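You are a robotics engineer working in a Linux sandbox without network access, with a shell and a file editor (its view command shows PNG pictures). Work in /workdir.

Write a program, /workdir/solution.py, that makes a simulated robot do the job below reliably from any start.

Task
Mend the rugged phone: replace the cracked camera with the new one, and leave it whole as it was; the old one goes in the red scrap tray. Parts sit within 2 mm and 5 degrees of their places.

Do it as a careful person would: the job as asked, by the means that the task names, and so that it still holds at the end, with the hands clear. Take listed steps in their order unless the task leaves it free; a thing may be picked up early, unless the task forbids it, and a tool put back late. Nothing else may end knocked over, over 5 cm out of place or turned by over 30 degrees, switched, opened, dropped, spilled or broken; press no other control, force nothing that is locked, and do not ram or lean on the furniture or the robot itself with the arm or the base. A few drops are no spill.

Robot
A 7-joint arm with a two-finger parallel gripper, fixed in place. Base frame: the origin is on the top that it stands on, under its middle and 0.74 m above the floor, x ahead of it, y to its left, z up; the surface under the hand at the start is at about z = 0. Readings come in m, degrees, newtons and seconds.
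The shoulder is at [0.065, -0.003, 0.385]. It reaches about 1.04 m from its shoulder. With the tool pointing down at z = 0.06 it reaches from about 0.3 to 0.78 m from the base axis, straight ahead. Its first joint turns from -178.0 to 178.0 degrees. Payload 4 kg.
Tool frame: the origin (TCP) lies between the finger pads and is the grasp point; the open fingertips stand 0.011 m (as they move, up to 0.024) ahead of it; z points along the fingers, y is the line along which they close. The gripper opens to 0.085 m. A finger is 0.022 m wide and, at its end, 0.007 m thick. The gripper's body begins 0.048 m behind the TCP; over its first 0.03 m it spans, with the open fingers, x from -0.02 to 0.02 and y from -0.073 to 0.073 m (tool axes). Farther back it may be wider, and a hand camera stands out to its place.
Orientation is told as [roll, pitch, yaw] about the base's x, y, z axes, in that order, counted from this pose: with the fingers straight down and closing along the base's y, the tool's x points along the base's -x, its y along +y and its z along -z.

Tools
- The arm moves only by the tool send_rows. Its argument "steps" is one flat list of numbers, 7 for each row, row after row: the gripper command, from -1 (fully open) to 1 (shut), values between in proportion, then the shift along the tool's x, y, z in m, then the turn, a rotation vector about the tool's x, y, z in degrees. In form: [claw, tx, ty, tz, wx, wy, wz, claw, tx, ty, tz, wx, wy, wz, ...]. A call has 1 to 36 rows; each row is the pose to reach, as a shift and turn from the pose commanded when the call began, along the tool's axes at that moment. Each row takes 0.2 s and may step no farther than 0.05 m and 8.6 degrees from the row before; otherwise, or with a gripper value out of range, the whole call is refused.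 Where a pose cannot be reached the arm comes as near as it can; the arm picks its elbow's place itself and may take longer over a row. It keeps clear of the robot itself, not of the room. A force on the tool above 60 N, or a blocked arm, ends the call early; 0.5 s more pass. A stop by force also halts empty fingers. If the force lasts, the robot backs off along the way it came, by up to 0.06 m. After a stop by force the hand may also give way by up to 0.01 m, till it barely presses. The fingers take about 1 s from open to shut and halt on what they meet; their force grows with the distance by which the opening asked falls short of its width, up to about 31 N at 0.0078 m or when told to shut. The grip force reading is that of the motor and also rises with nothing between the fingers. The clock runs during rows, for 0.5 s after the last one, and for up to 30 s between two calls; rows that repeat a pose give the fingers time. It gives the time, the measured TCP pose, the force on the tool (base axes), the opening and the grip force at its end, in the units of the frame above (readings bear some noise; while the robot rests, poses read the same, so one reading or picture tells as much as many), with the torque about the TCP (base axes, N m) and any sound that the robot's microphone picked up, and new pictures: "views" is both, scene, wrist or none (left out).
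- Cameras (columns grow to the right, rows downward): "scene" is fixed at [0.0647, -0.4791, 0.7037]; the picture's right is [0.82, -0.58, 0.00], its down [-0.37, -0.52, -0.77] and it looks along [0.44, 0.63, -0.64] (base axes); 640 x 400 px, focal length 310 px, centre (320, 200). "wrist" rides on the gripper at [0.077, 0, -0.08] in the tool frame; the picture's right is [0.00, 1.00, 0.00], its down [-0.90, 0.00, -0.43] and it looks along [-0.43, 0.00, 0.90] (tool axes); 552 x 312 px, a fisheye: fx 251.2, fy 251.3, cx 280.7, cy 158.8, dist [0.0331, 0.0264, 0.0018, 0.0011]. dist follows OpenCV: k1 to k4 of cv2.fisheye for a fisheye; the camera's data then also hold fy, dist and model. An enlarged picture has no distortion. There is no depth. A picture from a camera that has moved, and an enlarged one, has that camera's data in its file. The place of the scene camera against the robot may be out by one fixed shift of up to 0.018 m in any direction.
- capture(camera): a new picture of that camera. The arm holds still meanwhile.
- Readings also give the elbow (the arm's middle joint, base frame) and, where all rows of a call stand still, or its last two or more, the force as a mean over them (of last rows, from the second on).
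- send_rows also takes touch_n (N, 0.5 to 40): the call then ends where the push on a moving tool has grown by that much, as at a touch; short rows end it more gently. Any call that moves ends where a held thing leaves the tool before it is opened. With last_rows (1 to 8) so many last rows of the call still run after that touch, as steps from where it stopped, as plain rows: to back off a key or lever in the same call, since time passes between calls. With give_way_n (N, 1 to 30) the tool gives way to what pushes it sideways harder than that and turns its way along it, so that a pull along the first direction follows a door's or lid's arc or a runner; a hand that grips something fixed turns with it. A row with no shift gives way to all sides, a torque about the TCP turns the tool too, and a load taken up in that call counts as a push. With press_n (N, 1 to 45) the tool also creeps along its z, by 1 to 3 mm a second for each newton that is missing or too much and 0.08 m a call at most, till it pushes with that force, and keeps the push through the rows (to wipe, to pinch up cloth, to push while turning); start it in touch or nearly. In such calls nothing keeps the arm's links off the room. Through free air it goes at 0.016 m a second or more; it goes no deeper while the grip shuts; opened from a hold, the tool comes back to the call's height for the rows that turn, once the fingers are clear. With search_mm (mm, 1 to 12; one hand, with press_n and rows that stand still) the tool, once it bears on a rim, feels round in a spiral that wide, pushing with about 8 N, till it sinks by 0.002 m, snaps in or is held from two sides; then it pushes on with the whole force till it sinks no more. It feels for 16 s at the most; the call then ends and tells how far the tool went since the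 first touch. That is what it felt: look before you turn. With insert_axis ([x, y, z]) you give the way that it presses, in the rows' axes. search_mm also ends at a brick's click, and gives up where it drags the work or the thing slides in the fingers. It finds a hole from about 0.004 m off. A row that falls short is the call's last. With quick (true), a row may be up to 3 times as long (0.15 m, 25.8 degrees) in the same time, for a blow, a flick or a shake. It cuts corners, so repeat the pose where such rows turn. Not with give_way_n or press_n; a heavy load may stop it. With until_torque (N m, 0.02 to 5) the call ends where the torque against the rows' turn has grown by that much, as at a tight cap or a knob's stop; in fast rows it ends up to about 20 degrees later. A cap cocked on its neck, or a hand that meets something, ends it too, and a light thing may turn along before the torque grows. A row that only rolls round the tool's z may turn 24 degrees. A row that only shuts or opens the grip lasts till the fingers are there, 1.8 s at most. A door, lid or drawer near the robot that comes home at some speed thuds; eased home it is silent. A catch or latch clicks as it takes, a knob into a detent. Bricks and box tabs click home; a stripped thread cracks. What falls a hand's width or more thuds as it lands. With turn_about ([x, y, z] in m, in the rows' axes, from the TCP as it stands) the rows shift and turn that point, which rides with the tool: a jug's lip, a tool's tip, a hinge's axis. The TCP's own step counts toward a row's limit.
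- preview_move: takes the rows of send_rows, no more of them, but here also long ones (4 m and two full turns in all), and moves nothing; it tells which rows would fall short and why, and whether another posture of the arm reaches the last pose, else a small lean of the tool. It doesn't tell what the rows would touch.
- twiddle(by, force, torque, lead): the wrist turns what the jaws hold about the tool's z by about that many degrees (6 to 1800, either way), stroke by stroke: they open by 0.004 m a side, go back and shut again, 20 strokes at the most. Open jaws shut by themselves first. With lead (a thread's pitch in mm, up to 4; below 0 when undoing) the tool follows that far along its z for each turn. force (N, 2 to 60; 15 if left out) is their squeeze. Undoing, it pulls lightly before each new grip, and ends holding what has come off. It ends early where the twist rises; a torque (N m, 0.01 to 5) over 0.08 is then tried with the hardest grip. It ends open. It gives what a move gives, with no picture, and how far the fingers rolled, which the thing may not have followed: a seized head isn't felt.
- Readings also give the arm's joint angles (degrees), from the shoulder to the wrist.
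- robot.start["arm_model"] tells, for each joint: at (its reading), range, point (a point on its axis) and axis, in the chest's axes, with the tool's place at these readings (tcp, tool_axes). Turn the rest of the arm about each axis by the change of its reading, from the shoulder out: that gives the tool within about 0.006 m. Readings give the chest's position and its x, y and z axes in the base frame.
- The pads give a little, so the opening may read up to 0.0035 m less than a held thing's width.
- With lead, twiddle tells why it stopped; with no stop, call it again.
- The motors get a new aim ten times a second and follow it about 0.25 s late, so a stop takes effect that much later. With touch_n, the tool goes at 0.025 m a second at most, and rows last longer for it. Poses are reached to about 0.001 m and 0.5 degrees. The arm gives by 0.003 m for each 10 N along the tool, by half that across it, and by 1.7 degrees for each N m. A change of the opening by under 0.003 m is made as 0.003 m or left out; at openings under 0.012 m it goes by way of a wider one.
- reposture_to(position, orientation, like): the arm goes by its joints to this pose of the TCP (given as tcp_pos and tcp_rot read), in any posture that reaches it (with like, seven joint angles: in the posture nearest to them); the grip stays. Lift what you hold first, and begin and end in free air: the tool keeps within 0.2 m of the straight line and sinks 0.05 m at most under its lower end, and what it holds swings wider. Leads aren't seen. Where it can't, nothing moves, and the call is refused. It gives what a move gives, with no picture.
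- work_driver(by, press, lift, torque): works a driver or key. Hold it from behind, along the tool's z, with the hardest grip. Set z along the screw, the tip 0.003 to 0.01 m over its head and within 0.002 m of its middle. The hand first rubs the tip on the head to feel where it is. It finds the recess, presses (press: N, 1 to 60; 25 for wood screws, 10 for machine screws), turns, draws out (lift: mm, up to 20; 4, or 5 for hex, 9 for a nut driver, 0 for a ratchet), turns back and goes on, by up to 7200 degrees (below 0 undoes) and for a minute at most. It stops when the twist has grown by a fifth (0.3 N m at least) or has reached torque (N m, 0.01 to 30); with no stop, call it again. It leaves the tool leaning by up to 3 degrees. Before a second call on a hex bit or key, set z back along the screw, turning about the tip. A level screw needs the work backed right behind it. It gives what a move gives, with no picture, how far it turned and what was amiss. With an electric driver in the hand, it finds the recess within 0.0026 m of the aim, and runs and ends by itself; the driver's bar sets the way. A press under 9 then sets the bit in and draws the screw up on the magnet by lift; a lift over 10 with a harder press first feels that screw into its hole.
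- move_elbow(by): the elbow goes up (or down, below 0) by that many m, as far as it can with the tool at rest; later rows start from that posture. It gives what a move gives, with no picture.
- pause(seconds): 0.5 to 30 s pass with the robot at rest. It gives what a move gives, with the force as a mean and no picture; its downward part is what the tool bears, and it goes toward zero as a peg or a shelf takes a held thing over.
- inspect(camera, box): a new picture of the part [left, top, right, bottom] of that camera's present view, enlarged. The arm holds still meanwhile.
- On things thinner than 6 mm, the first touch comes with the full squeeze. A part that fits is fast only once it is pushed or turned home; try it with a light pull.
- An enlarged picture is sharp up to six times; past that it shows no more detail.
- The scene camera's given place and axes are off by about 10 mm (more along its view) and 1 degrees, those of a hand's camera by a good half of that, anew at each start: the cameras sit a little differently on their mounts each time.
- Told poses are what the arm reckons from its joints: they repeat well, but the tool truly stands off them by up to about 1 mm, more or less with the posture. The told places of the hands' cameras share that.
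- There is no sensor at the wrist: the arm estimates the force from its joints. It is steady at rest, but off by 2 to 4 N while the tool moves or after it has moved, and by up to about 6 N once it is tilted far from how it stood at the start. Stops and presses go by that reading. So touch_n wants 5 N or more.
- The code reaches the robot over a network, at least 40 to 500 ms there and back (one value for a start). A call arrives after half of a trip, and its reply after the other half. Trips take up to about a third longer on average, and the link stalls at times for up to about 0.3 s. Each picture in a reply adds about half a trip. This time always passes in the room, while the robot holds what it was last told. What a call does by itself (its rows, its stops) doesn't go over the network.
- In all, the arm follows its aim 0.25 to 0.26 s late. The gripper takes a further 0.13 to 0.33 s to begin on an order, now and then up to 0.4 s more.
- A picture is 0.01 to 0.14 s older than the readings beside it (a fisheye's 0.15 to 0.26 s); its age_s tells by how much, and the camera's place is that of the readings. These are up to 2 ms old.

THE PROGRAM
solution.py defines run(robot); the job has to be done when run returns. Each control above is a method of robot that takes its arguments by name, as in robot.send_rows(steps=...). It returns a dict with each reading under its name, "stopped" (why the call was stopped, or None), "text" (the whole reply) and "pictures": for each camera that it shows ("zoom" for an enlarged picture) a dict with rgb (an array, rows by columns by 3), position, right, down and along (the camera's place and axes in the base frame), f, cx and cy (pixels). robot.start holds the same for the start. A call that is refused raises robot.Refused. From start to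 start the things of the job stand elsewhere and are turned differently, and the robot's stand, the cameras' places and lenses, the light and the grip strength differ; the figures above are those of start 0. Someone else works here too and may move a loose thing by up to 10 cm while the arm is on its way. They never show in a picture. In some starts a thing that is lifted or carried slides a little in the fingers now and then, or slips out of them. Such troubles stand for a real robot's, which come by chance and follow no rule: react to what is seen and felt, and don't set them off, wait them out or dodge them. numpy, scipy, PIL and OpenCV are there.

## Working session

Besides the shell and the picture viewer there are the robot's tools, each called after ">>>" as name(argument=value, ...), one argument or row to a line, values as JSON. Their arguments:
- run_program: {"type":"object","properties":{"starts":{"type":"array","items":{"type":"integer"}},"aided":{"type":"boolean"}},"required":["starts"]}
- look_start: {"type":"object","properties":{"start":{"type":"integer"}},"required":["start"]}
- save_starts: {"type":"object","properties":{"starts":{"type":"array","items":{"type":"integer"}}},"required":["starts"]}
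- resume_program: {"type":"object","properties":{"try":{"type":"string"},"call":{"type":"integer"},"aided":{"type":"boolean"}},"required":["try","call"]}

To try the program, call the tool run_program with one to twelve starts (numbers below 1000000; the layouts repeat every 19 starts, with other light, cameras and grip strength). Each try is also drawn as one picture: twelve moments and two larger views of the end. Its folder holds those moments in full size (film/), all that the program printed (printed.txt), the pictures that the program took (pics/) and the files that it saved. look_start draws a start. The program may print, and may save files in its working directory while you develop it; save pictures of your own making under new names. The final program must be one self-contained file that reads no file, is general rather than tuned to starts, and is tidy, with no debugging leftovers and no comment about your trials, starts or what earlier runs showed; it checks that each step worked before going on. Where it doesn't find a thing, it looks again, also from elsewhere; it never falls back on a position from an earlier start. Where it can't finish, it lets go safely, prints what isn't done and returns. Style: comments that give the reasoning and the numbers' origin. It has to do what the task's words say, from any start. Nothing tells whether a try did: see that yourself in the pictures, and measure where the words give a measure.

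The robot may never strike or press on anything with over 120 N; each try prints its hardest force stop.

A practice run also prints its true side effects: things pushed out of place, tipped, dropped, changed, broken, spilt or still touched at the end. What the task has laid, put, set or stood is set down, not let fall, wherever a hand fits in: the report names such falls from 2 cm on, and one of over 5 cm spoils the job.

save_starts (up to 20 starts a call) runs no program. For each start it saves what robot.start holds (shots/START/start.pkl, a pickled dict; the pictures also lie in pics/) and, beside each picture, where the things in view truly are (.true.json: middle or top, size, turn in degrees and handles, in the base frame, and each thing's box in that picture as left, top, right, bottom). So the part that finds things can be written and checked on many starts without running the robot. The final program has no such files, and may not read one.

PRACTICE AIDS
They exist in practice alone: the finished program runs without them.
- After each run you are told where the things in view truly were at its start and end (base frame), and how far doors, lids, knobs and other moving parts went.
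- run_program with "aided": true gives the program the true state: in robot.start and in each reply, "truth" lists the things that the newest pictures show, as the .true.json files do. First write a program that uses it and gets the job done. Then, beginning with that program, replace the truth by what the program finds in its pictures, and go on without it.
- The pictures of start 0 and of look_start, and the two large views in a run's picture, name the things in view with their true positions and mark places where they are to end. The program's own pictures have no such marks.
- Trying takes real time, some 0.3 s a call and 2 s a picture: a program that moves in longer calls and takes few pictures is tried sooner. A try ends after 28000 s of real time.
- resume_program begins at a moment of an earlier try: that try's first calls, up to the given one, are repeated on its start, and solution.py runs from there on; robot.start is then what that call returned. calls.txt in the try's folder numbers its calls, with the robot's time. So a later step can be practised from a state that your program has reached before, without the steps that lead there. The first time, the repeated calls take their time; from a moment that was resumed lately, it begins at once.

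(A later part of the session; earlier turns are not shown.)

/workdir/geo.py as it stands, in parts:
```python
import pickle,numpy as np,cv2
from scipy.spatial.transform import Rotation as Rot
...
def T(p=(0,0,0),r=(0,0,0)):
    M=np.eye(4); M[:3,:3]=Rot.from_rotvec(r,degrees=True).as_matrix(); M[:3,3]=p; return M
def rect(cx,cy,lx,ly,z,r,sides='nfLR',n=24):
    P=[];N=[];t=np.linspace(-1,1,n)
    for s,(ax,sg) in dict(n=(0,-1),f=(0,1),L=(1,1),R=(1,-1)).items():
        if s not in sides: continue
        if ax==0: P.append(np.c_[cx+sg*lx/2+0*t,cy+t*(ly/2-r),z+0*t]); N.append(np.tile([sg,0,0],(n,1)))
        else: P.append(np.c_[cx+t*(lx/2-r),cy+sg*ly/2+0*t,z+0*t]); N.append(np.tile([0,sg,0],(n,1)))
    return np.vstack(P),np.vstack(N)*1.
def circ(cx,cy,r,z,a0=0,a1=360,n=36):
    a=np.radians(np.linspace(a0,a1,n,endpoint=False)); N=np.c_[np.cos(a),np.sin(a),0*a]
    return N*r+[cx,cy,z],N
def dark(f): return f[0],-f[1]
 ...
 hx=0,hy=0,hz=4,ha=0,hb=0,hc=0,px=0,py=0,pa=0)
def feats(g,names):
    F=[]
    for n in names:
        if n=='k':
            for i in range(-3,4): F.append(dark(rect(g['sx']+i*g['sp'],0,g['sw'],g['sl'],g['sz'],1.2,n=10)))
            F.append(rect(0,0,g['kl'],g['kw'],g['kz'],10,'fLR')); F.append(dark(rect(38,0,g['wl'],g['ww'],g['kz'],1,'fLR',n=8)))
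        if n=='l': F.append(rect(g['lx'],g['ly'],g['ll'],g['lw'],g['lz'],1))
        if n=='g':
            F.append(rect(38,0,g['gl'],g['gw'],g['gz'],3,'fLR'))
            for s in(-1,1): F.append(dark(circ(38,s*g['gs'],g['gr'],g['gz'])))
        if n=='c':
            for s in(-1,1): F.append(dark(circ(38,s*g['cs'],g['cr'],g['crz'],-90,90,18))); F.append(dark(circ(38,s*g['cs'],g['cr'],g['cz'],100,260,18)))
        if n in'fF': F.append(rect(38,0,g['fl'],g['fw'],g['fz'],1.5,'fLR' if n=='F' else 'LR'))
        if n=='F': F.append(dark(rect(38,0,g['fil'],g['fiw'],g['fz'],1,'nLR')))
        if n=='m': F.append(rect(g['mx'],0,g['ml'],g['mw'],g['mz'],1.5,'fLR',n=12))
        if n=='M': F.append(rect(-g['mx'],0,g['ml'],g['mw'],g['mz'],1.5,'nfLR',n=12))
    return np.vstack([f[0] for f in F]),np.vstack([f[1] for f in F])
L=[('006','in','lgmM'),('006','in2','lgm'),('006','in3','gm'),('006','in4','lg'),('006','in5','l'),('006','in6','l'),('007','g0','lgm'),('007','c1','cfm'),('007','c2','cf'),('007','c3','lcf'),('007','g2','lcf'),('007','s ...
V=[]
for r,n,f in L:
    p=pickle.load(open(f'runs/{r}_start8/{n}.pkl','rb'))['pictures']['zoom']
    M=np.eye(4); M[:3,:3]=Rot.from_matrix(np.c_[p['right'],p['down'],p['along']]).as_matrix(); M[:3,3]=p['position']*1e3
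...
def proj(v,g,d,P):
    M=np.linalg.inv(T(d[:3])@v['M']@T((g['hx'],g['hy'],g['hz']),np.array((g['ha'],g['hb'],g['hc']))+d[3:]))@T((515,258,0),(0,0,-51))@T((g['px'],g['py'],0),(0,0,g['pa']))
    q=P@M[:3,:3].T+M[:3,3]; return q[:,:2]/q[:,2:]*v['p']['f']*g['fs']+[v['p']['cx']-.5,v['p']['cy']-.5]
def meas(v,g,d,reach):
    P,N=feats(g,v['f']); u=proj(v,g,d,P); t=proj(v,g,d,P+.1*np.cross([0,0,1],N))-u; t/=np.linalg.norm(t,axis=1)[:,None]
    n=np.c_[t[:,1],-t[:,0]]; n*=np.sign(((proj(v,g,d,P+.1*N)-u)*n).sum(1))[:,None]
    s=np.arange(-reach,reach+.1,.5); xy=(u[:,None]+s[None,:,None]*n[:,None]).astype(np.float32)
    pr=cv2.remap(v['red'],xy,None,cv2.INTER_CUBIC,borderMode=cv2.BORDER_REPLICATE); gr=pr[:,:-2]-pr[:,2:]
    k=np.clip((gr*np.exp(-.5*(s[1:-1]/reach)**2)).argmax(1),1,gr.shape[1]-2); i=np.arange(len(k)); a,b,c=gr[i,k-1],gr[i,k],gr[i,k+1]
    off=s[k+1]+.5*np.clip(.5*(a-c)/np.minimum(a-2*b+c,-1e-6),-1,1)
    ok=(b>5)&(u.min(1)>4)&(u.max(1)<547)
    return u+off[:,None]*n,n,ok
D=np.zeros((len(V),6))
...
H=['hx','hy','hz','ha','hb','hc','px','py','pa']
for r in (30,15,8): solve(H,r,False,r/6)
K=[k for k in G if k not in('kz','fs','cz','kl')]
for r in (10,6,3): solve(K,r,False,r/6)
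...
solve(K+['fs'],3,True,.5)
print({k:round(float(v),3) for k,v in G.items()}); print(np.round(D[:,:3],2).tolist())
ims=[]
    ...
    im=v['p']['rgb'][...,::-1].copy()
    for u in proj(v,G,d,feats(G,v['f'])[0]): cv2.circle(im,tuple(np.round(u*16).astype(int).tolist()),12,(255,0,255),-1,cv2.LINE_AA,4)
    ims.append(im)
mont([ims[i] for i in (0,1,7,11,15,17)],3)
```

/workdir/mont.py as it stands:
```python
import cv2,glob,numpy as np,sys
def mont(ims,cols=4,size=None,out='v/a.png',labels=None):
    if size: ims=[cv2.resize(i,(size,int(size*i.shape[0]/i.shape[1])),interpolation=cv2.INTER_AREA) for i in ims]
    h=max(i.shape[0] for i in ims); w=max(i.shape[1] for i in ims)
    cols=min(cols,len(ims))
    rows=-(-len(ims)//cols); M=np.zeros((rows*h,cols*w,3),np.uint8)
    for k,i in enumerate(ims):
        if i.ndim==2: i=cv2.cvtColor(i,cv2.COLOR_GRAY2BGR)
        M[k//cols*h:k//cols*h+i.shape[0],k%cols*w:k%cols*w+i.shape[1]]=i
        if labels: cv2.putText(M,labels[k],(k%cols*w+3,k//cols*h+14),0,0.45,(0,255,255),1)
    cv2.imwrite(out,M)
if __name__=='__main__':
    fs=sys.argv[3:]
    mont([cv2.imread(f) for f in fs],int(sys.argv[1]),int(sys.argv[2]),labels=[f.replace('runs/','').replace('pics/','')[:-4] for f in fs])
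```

>>> run_program(
  starts=[12,6,16],
  aided=true,
)

```text
start 12: the program ran to its end; ended at 185 s after 105 calls; force stops 0; side effects: none; picture: runs/010_start12/film.png
truly, at the start (base frame, m): clamped phone middle [0.516, 0.146, 0.019], turned -139.0 degrees; new camera middle [0.624, 0.182, 0.017], turned -139.0 degrees; camera guard middle [0.541, 0.118, 0.031], turned -139.0 degrees; rugged cover middle [0.516, 0.146, 0.032], turned -139.0 degrees; cracked camera middle [0.541, 0.118, 0.03], turned -139.0 degrees; scrap top [0.429, 0.017, 0.009], turned -139.0 degrees; green job board middle [0.516, 0.146, 0.007], turned -139.0 degrees; red scrap tray middle [0.429, 0.017, 0.015], turned -139.0 degrees
truly, at the end (base frame, m): clamped phone middle [0.516, 0.146, 0.019], turned -139.0 degrees; new camera middle [0.624, 0.182, 0.017], turned -139.0 degrees; camera guard middle [0.407, 0.106, 0.009], turned -139.0 degrees; rugged cover middle [0.404, 0.275, 0.005], turned -139.0 degrees; cracked camera middle [0.43, 0.018, 0.012], turned -139.0 degrees; scrap top [0.429, 0.017, 0.009], turned -139.0 degrees; green job board middle [0.516, 0.146, 0.007], turned -139.0 degrees; red scrap tray middle [0.429, 0.017, 0.015], turned -139.0 degrees; leaflet middle [0.737, -0.028, 0.133], turned -131.0 degrees; long battery middle [0.342, -0.087, 0.016], turned -135.0 degrees; new screen middle [0.237, -0.088, 0.016], turned -135.0 degrees; red silicone pad middle [0.341, -0.192, 0.017], turned -135.0 degrees; parts board middle [0.276, -0.153, 0.007], turned -135.0 degrees
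cover 26.1 p [20.1, 0.4, 61.1] e [0.1, 0.4, 26.1] er [-0.2, -0.2, -0.2] F [-1.8, -0.8, 3.1] w 0.0128 0.1 stopped in row 13: the force on the tool changed b 
plate 36.0 p [0.3, -0.4, 34.6] e [0.3, -0.4, -0.4] er [-0.1, -0.2, 0.2] F [-2.1, 0.5, 3.2] w 0.0704 0.1  
pull 44.2 p [-0.1, -0.4, 48.3] e [-0.1, -0.4, -1.2] er [-0.1, -0.2, 0.2] F [-2.2, 0.5, -1.0] w 0.0579 33.1  
pull 45.8 p [0.1, -0.3, 50.2] e [0.1, -0.3, -0.3] er [-0.1, -0.2, 0.2] F [-2.7, -1.0, 1.3] w 0.0579 33.0  {'heard': 'pop'}
down 53.0 p [-170.0, 0.4, 21.2] e [-0.0, 0.4, 6.2] er [0.0, -0.2, 0.2] F [-2.3, -0.2, 0.1] w 0.0579 32.9 stopped in row 11: the force on the tool changed b 
guard 80.5 p [37.9, -0.3, 58.3] e [-0.1, -0.3, 23.3] er [-0.0, 0.1, 0.0] F [-2.7, 0.1, 2.9] w 0.0128 0.0 stopped in row 16: the force on the tool changed b 
battery 87.0 p [-20.1, 0.2, 57.1] e [-0.1, 0.2, 22.1] er [-0.1, 0.1, 0.0] F [-2.1, 0.5, 1.5] w 0.0128 0.1 stopped in row 16: the force on the tool changed b 
deck 94.7 p [38.1, -1.1, 49.2] e [0.1, -1.1, 14.2] er [-0.0, 0.1, 0.0] F [-3.0, -0.2, 2.9] w 0.04 0.0 stopped in row 23: the force on the tool changed b 
down 107.1 p [-40.3, -109.3, 29.9] e [-0.3, 0.7, 9.9] er [-0.0, 0.1, 0.0] F [-2.9, 0.4, 2.7] w 0.0336 34.0 stopped in row 10: the force on the tool changed b 
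lens 134.5 p [38.4, -0.3, 56.3] e [0.4, -0.3, 21.3] er [-0.1, 0.2, 0.1] F [-2.2, -0.4, 1.5] w 0.0125 0.0 stopped in row 17: the force on the tool changed b 
body 141.2 p [38.1, -0.2, 55.8] e [0.1, -0.2, 20.8] er [-0.0, 0.2, 0.1] F [-2.3, -0.5, 2.2] w 0.0237 0.1 stopped in row 16: the force on the tool changed b 
frame 149.3 p [38.3, -0.0, 50.5] e [0.3, -0.0, 15.5] er [-0.0, 0.1, 0.2] F [-2.8, 1.9, 2.1] w 0.0291 6.4 stopped in row 24: the force on the tool changed b 
down 163.6 p [40.8, -149.4, 35.6] e [0.8, 0.6, 15.6] er [-0.0, 0.1, 0.2] F [-2.4, -0.2, 1.2] w 0.0259 33.7 stopped in row 11: the force on the tool changed b

start 6: the program ran to its end; ended at 185 s after 107 calls; force stops 0; side effects: none; picture: runs/010_start6/film.png
truly, at the start (base frame, m): clamped phone middle [0.569, 0.261, 0.019], turned -129.0 degrees; new camera middle [0.669, 0.316, 0.017], turned -129.0 degrees; rugged cover middle [0.569, 0.261, 0.032], turned -129.0 degrees; scrap top [0.507, 0.119, 0.009], turned -129.0 degrees; green job board middle [0.569, 0.261, 0.007], turned -129.0 degrees; red scrap tray middle [0.507, 0.119, 0.015], turned -129.0 degrees; new screen middle [0.272, 0.018, 0.016], turned -135.0 degrees; long battery middle [0.377, 0.019, 0.016], turned -135.0 degrees
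truly, at the end (base frame, m): clamped phone middle [0.569, 0.261, 0.019], turned -129.0 degrees; new camera middle [0.669, 0.316, 0.017], turned -129.0 degrees; camera guard middle [0.468, 0.2, 0.009], turned -129.0 degrees; rugged cover middle [0.437, 0.368, 0.005], turned -129.0 degrees; cracked camera middle [0.506, 0.119, 0.012], turned -129.0 degrees; scrap top [0.507, 0.119, 0.009], turned -129.0 degrees; green job board middle [0.569, 0.261, 0.007], turned -129.0 degrees; red scrap tray middle [0.507, 0.119, 0.015], turned -129.0 degrees; leaflet middle [0.78, 0.089, 0.133], turned -133.0 degrees; long battery middle [0.377, 0.019, 0.016], turned -135.0 degrees; new screen middle [0.272, 0.018, 0.016], turned -135.0 degrees; red silicone pad middle [0.376, -0.086, 0.017], turned -135.0 degrees; parts board middle [0.311, -0.047, 0.007], turned -135.0 degrees
cover 26.1 p [20.2, 0.4, 61.1] e [0.2, 0.4, 26.1] er [-0.0, 0.1, 0.2] F [0.2, -0.2, 2.4] w 0.0137 0.1 stopped in row 13: the force on the tool changed b 
plate 36.0 p [-0.2, -0.7, 34.8] e [-0.2, -0.7, -0.2] er [-0.0, 0.1, 0.1] F [-0.7, 0.4, 0.9] w 0.0703 0.0  
pull 43.1 p [-0.1, 0.1, 48.7] e [-0.1, 0.1, -0.8] er [0.1, 0.0, 0.2] F [1.0, 0.4, 0.7] w 0.0581 34.3  
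pull 43.9 p [-0.1, 0.1, 48.7] e [-0.1, 0.1, -1.8] er [0.1, 0.0, 0.2] F [1.4, 1.3, -2.0] w 0.0581 33.7  
pull 44.6 p [-0.1, 0.1, 48.7] e [-0.1, 0.1, -2.8] er [0.1, 0.0, 0.2] F [1.6, 1.8, -4.8] w 0.0581 33.0  
pull 45.4 p [-0.3, -0.3, 52.4] e [-0.3, -0.3, -0.1] er [0.1, 0.1, 0.2] F [0.1, 0.1, 0.3] w 0.0581 34.5  {'heard': 'pop'}
down 52.7 p [-169.9, -0.3, 21.8] e [0.1, -0.3, 6.8] er [0.1, 0.1, 0.2] F [1.0, 1.5, 0.9] w 0.0581 34.2 stopped in row 12: the force on the tool changed b 
guard 79.8 p [37.7, -0.1, 58.4] e [-0.3, -0.1, 23.4] er [-0.1, 0.0, -0.1] F [-1.7, 0.4, 2.1] w 0.0132 0.0 stopped in row 15: the force on the tool changed b 
battery 86.4 p [-20.3, 0.0, 57.0] e [-0.3, 0.0, 22.0] er [-0.1, 0.0, -0.1] F [0.5, 0.2, 0.7] w 0.0132 0.1 stopped in row 18: the force on the tool changed b 
deck 94.8 p [38.2, 0.6, 49.3] e [0.2, 0.6, 14.3] er [-0.1, 0.0, -0.1] F [0.8, 1.4, 1.5] w 0.0403 0.0 stopped in row 26: the force on the tool changed b 
down 107.1 p [-40.1, -111.3, 30.4] e [-0.1, -1.3, 10.4] er [-0.2, 0.0, -0.1] F [-0.2, -0.1, 0.5] w 0.0336 35.0 stopped in row 10: the force on the tool changed b 
lens 134.0 p [37.6, 1.0, 56.5] e [-0.4, 1.0, 21.5] er [0.1, 0.2, 0.1] F [-0.6, 1.3, 1.1] w 0.0132 0.1 stopped in row 17: the force on the tool changed b 
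body 141.3 p [38.9, -0.2, 56.0] e [0.9, -0.2, 21.0] er [0.1, 0.2, 0.1] F [0.0, 0.9, 1.6] w 0.0233 0.0 stopped in row 20: the force on the tool changed b 
frame 149.2 p [37.9, 0.3, 50.9] e [-0.1, 0.3, 15.9] er [0.1, 0.2, 0.1] F [-0.6, 1.7, 1.1] w 0.0288 0.9 stopped in row 23: the force on the tool changed b 
down 163.5 p [39.9, -150.4, 36.0] e [-0.1, -0.4, 16.0] er [-0.0, 0.2, 0.1] F [0.2, 1.0, 0.5] w 0.0259 34.3 stopped in row 11: the force on the tool changed b

start 16: the program ran to its end; ended at 189 s after 105 calls; force stops 0; side effects: none; picture: runs/010_start16/film.png
truly, at the start (base frame, m): clamped phone middle [0.565, 0.238, 0.019], turned -133.0 degrees; new camera middle [0.669, 0.285, 0.017], turned -133.0 degrees; camera guard middle [0.593, 0.212, 0.031], turned -133.0 degrees; rugged cover middle [0.565, 0.238, 0.032], turned -133.0 degrees; cracked camera middle [0.593, 0.212, 0.03], turned -133.0 degrees; scrap top [0.493, 0.1, 0.009], turned -133.0 degrees; leaflet middle [0.734, 0.046, 0.133], turned -135.0 degrees; red scrap tray middle [0.493, 0.1, 0.015], turned -133.0 degrees; long battery middle [0.377, 0.019, 0.016], turned -135.0 degrees; red silicone pad middle [0.376, -0.086, 0.017], turned -135.0 degrees; green job board middle [0.565, 0.238, 0.007], turned -133.0 degrees; parts board middle [0.311, -0.047, 0.007], turned -135.0 degrees; new screen middle [0.272, 0.018, 0.016], turned -135.0 degrees; open handset middle [0.313, -0.15, 0.017], turned -135.0 degrees
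truly, at the end (base frame, m): clamped phone middle [0.565, 0.238, 0.019], turned -133.0 degrees; new camera middle [0.669, 0.285, 0.017], turned -133.0 degrees; camera guard middle [0.461, 0.184, 0.009], turned -133.0 degrees; rugged cover middle [0.441, 0.353, 0.005], turned -133.0 degrees; cracked camera middle [0.491, 0.1, 0.012], turned -133.0 degrees; scrap top [0.493, 0.1, 0.009], turned -133.0 degrees; green job board middle [0.565, 0.238, 0.007], turned -133.0 degrees; red scrap tray middle [0.493, 0.1, 0.015], turned -133.0 degrees; leaflet middle [0.734, 0.046, 0.133], turned -135.0 degrees; long battery middle [0.377, 0.019, 0.016], turned -135.0 degrees; new screen middle [0.272, 0.018, 0.016], turned -135.0 degrees; red silicone pad middle [0.376, -0.086, 0.017], turned -135.0 degrees; parts board middle [0.311, -0.047, 0.007], turned -135.0 degrees
cover 27.0 p [19.4, 0.3, 61.9] e [-0.6, 0.3, 26.9] er [-0.2, 0.1, -0.1] F [0.8, -1.7, 1.8] w 0.0128 0.0 stopped in row 14: the force on the tool changed b 
plate 37.5 p [0.3, -0.3, 36.0] e [0.3, -0.3, 1.0] er [-0.1, 0.0, -0.1] F [-0.0, -2.8, 3.8] w 0.0699 0.6  
pull 44.9 p [0.3, 0.3, 48.7] e [0.3, 0.3, -0.8] er [0.0, 0.0, -0.1] F [0.6, 1.4, 0.5] w 0.058 39.3  
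pull 45.7 p [0.2, -0.2, 48.7] e [0.2, -0.2, -1.8] er [0.1, -0.0, -0.1] F [0.5, 2.0, -1.6] w 0.058 38.8  {'heard': 'pop'}
down 53.7 p [-169.7, 0.1, 21.8] e [0.3, 0.1, 6.8] er [0.0, 0.0, -0.1] F [-0.2, -0.6, 0.8] w 0.058 39.2 stopped in row 14: the force on the tool changed b 
guard 82.3 p [38.1, -0.1, 59.4] e [0.1, -0.1, 24.4] er [-0.1, 0.2, 0.1] F [-1.0, -1.1, 1.6] w 0.0125 0.0 stopped in row 16: the force on the tool changed b 
battery 88.9 p [-19.8, -0.4, 57.9] e [0.2, -0.4, 22.9] er [-0.1, 0.2, 0.1] F [-0.6, -1.9, 2.1] w 0.0125 0.0 stopped in row 17: the force on the tool changed b 
deck 97.0 p [37.7, -0.1, 49.9] e [-0.3, -0.1, 14.9] er [0.0, 0.0, 0.1] F [0.3, -0.5, 2.9] w 0.0403 0.1 stopped in row 24: the force on the tool changed b 
down 109.1 p [-39.8, -110.0, 30.3] e [0.2, 0.0, 10.3] er [-0.1, -0.0, 0.1] F [0.0, -1.6, 2.2] w 0.0336 40.1 stopped in row 8: the force on the tool changed by 
lens 137.0 p [37.6, -0.3, 57.2] e [-0.4, -0.3, 22.2] er [-0.2, 0.1, 0.1] F [0.0, -1.3, 1.7] w 0.0133 0.1 stopped in row 16: the force on the tool changed b 
body 144.0 p [37.9, 0.4, 56.9] e [-0.1, 0.4, 21.9] er [-0.2, 0.1, 0.1] F [-0.2, -0.5, 2.5] w 0.0232 0.1 stopped in row 18: the force on the tool changed b 
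frame 151.8 p [38.6, 0.6, 52.0] e [0.6, 0.6, 17.0] er [-0.1, 0.1, 0.1] F [1.1, -1.0, 2.0] w 0.0284 0.3 stopped in row 22: the force on the tool changed b 
down 166.5 p [39.4, -151.0, 35.2] e [-0.6, -1.0, 15.2] er [-0.1, 0.1, 0.1] F [-2.0, -1.6, 2.1] w 0.0261 40.1 stopped in row 11: the force on the tool changed b
```

```bash
cd /workdir; ls runs
```

```text
002_start1
003_start1
004_start1
005_start1
006_start8
007_start8
008_start8
009_start8
010_start12
010_start16
010_start6
```

```bash
cd /workdir; python3 - <<'EOF'
s=open('geo.py').read()
s=s.replace("import pickle,","import sys,pickle,")
s=s.replace("L=[('006'","S=int(sys.argv[1]); PX,PY,PA,PZ={12:(516,146,-49,-.1),6:(569,261,-39,-.1),16:(565,238,-43,.7)}[S]\nL=[('010',f'{a}{i}',b) for a,b in dict(k='kM',g='lgmMp',c='lcfp',s='lFp').items() for i in range(6)]\nL0=[('006'")
s=s.replace("runs/{r}_start8/","runs/{r}_start{S}/").replace("T((515,258,0),(0,0,-51))","T((PX,PY,PZ),(0,0,PA))")
a=s.index("def feats"); b=s.index("S=int(")
s=s[:a]+'''G.update(lx=-21,lz=33,gz=34.3,cz=32,crz=32.4,fz=28.5,mz=29,mx=66.5,ml=11,ox=33,ol=42,ow=48,oz=27.2,gzb=33.4,fzb=27.2,hz=0,gr2=4.6)
def feats(g,v):
    F=[]; eye=(np.linalg.inv(T((PX,PY,PZ),(0,0,PA)))@v['M'])[:3,3]
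    def prism(f,zb,hole=False):
        P,N=f; P=P.copy(); key=len(F)
        if key not in v: v[key]=((eye-P)*N).sum(1)*(-1 if hole else 1)>0
        face=v[key]
        if zb is None: return P[~face],N[~face]
        P[face,2]=zb; return P,N
    for n in v['f']:
        if n=='k':
            for i in range(-3,4): F.append(dark(prism(rect(g['sx']+i*g['sp'],0,g['sw'],g['sl'],g['sz'],1.2,n=10),g['kz'])))
            F.append(prism(rect(0,0,g['kl'],g['kw'],g['kz'],10),None))
        if n=='l': F.append(rect(g['lx'],g['ly'],g['ll'],g['lw'],g['lz'],1))
        if n=='g':
            F.append(prism(rect(38,0,g['gl'],g['gw'],g['gz'],3),None))
            for s in(-1,1): F.append(dark(prism(circ(38,s*g['gs'],g['gr'],g['gz']),None,True)))
        if n=='c':
            for s in(-1,1): F.append(dark(prism(circ(38,s*g['cs'],g['cr'],g['crz']),g['cz'])))
        if n in'F': F.append(prism(rect(38,0,g['fl'],g['fw'],g['fz'],1.5),None))
        if n=='F': F.append(dark(prism(rect(38,0,g['fil'],g['fiw'],g['fz'],1),None,True)))
        if n=='m': F.append(prism(rect(g['mx'],0,g['ml'],g['mw'],g['mz'],1.5,'nfLR',n=12),None))
        if n=='M': F.append(prism(rect(-g['mx'],0,g['ml'],g['mw'],g['mz'],1.5,'nfLR',n=12),None))
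    return np.vstack([f[0] for f in F]),np.vstack([f[1] for f in F])
'''+s[b:]
s=s.replace("feats(g,v['f'])","feats(g,v)").replace("feats(G,v['f'])","feats(G,v)")
s=s.replace("('kz','fs','cz','kl')","('kz','fs')").replace("(0,1,7,11,15,17)","(0,3,4,7,14,22)").replace("for r in (30,15,8)","for r in (40,30,15,8)").replace("; print(np.round(D[:,:3],2).tolist())","; print(np.round(D.std(0),3))")
open('geo2.py','w').write(s)
EOF
export OMP_NUM_THREADS=1; (python3 geo2.py 12 | tail -3 > g12.txt &  python3 geo2.py 6 | tail -3 > g6.txt; wait; python3 geo2.py 16 | tail -3; cat g12.txt g6.txt)
```

```text
3 0.09388415461740568
{'sx': -21.034, 'sp': 9.01, 'sw': 3.174, 'sl': 38.172, 'sz': 37.242, 'kw': 57.89, 'kl': 121.747, 'kz': 37.0, 'wl': 13.0, 'ww': 27.0, 'lx': -21.053, 'll': 54.068, 'lw': 38.002, 'lz': 33.066, 'ly': -0.0, 'gl': 20.634, 'gw': 33.607, 'gz': 34.312, 'gr': 4.655, 'gs': 6.511, 'cl': 13.0, 'cw': 26.0, 'cz': 32.534, 'cr': 4.661, 'cs': 6.497, 'crz': 33.107, 'fl': 16.772, 'fw': 29.8, 'fz': 28.661, 'fil': 13.862, 'fiw': 26.714, 'mx': 67.809, 'ml': 12.27, 'mw': 43.68, 'mz': 24.441, 'bias': 0.461, 'fs': 1.0, 'hx': 1.112, 'hy': 1.014, 'hz': -2.771, 'ha': 0.374, 'hb': 0.488, 'hc': 0.301, 'px': 0.317, 'py': 1.44, 'pa': 0.257, 'ox': 33.0, 'ol': 42.0, 'ow': 48.0, 'oz': 27.2, 'gzb': 33.4, 'fzb': 27.2, 'gr2': 4.6}
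[0.093 0.083 0.056 0.009 0.01  0.004]
3 0.16060781589327586
{'sx': -20.318, 'sp': 8.964, 'sw': 3.153, 'sl': 37.961, 'sz': 37.494, 'kw': 57.572, 'kl': 122.324, 'kz': 37.0, 'wl': 13.0, 'ww': 27.0, 'lx': -19.86, 'll': 52.736, 'lw': 37.796, 'lz': 32.849, 'ly': 0.005, 'gl': 20.901, 'gw': 34.086, 'gz': 31.154, 'gr': 4.718, 'gs': 6.563, 'cl': 13.0, 'cw': 26.0, 'cz': 31.127, 'cr': 4.715, 'cs': 6.53, 'crz': 31.615, 'fl': 14.767, 'fw': 29.365, 'fz': 29.662, 'fil': 15.408, 'fiw': 24.341, 'mx': 66.542, 'ml': 9.092, 'mw': 42.7, 'mz': 26.318, 'bias': 0.379, 'fs': 1.013, 'hx': -5.392, 'hy': -2.284, 'hz': -8.778, 'ha': 0.321, 'hb': 0.355, 'hc': 0.383, 'px': -4.504, 'py': -0.589, 'pa': 0.497, 'ox': 33.0, 'ol': 42.0, 'ow': 48.0, 'oz': 27.2, 'gzb': 33.4, 'fzb': 27.2, 'gr2': 4.6}
[0.091 0.077 0.095 0.012 0.008 0.002]
3 0.08715074501017857
{'sx': -20.933, 'sp': 9.025, 'sw': 3.171, 'sl': 38.253, 'sz': 37.285, 'kw': 57.997, 'kl': 121.924, 'kz': 37.0, 'wl': 13.0, 'ww': 27.0, 'lx': -21.039, 'll': 54.024, 'lw': 38.01, 'lz': 33.134, 'ly': 0.003, 'gl': 20.63, 'gw': 33.616, 'gz': 34.437, 'gr': 4.614, 'gs': 6.507, 'cl': 13.0, 'cw': 26.0, 'cz': 32.585, 'cr': 4.648, 'cs': 6.505, 'crz': 33.175, 'fl': 16.828, 'fw': 29.851, 'fz': 28.675, 'fil': 13.831, 'fiw': 26.753, 'mx': 67.804, 'ml': 12.422, 'mw': 43.833, 'mz': 24.52, 'bias': 0.283, 'fs': 0.998, 'hx': -4.052, 'hy': -3.887, 'hz': 10.039, 'ha': 0.325, 'hb': 0.119, 'hc': 0.047, 'px': 0.291, 'py': 1.204, 'pa': 0.381, 'ox': 33.0, 'ol': 42.0, 'ow': 48.0, 'oz': 27.2, 'gzb': 33.4, 'fzb': 27.2, 'gr2': 4.6}
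[0.095 0.1   0.06  0.009 0.009 0.004]
```

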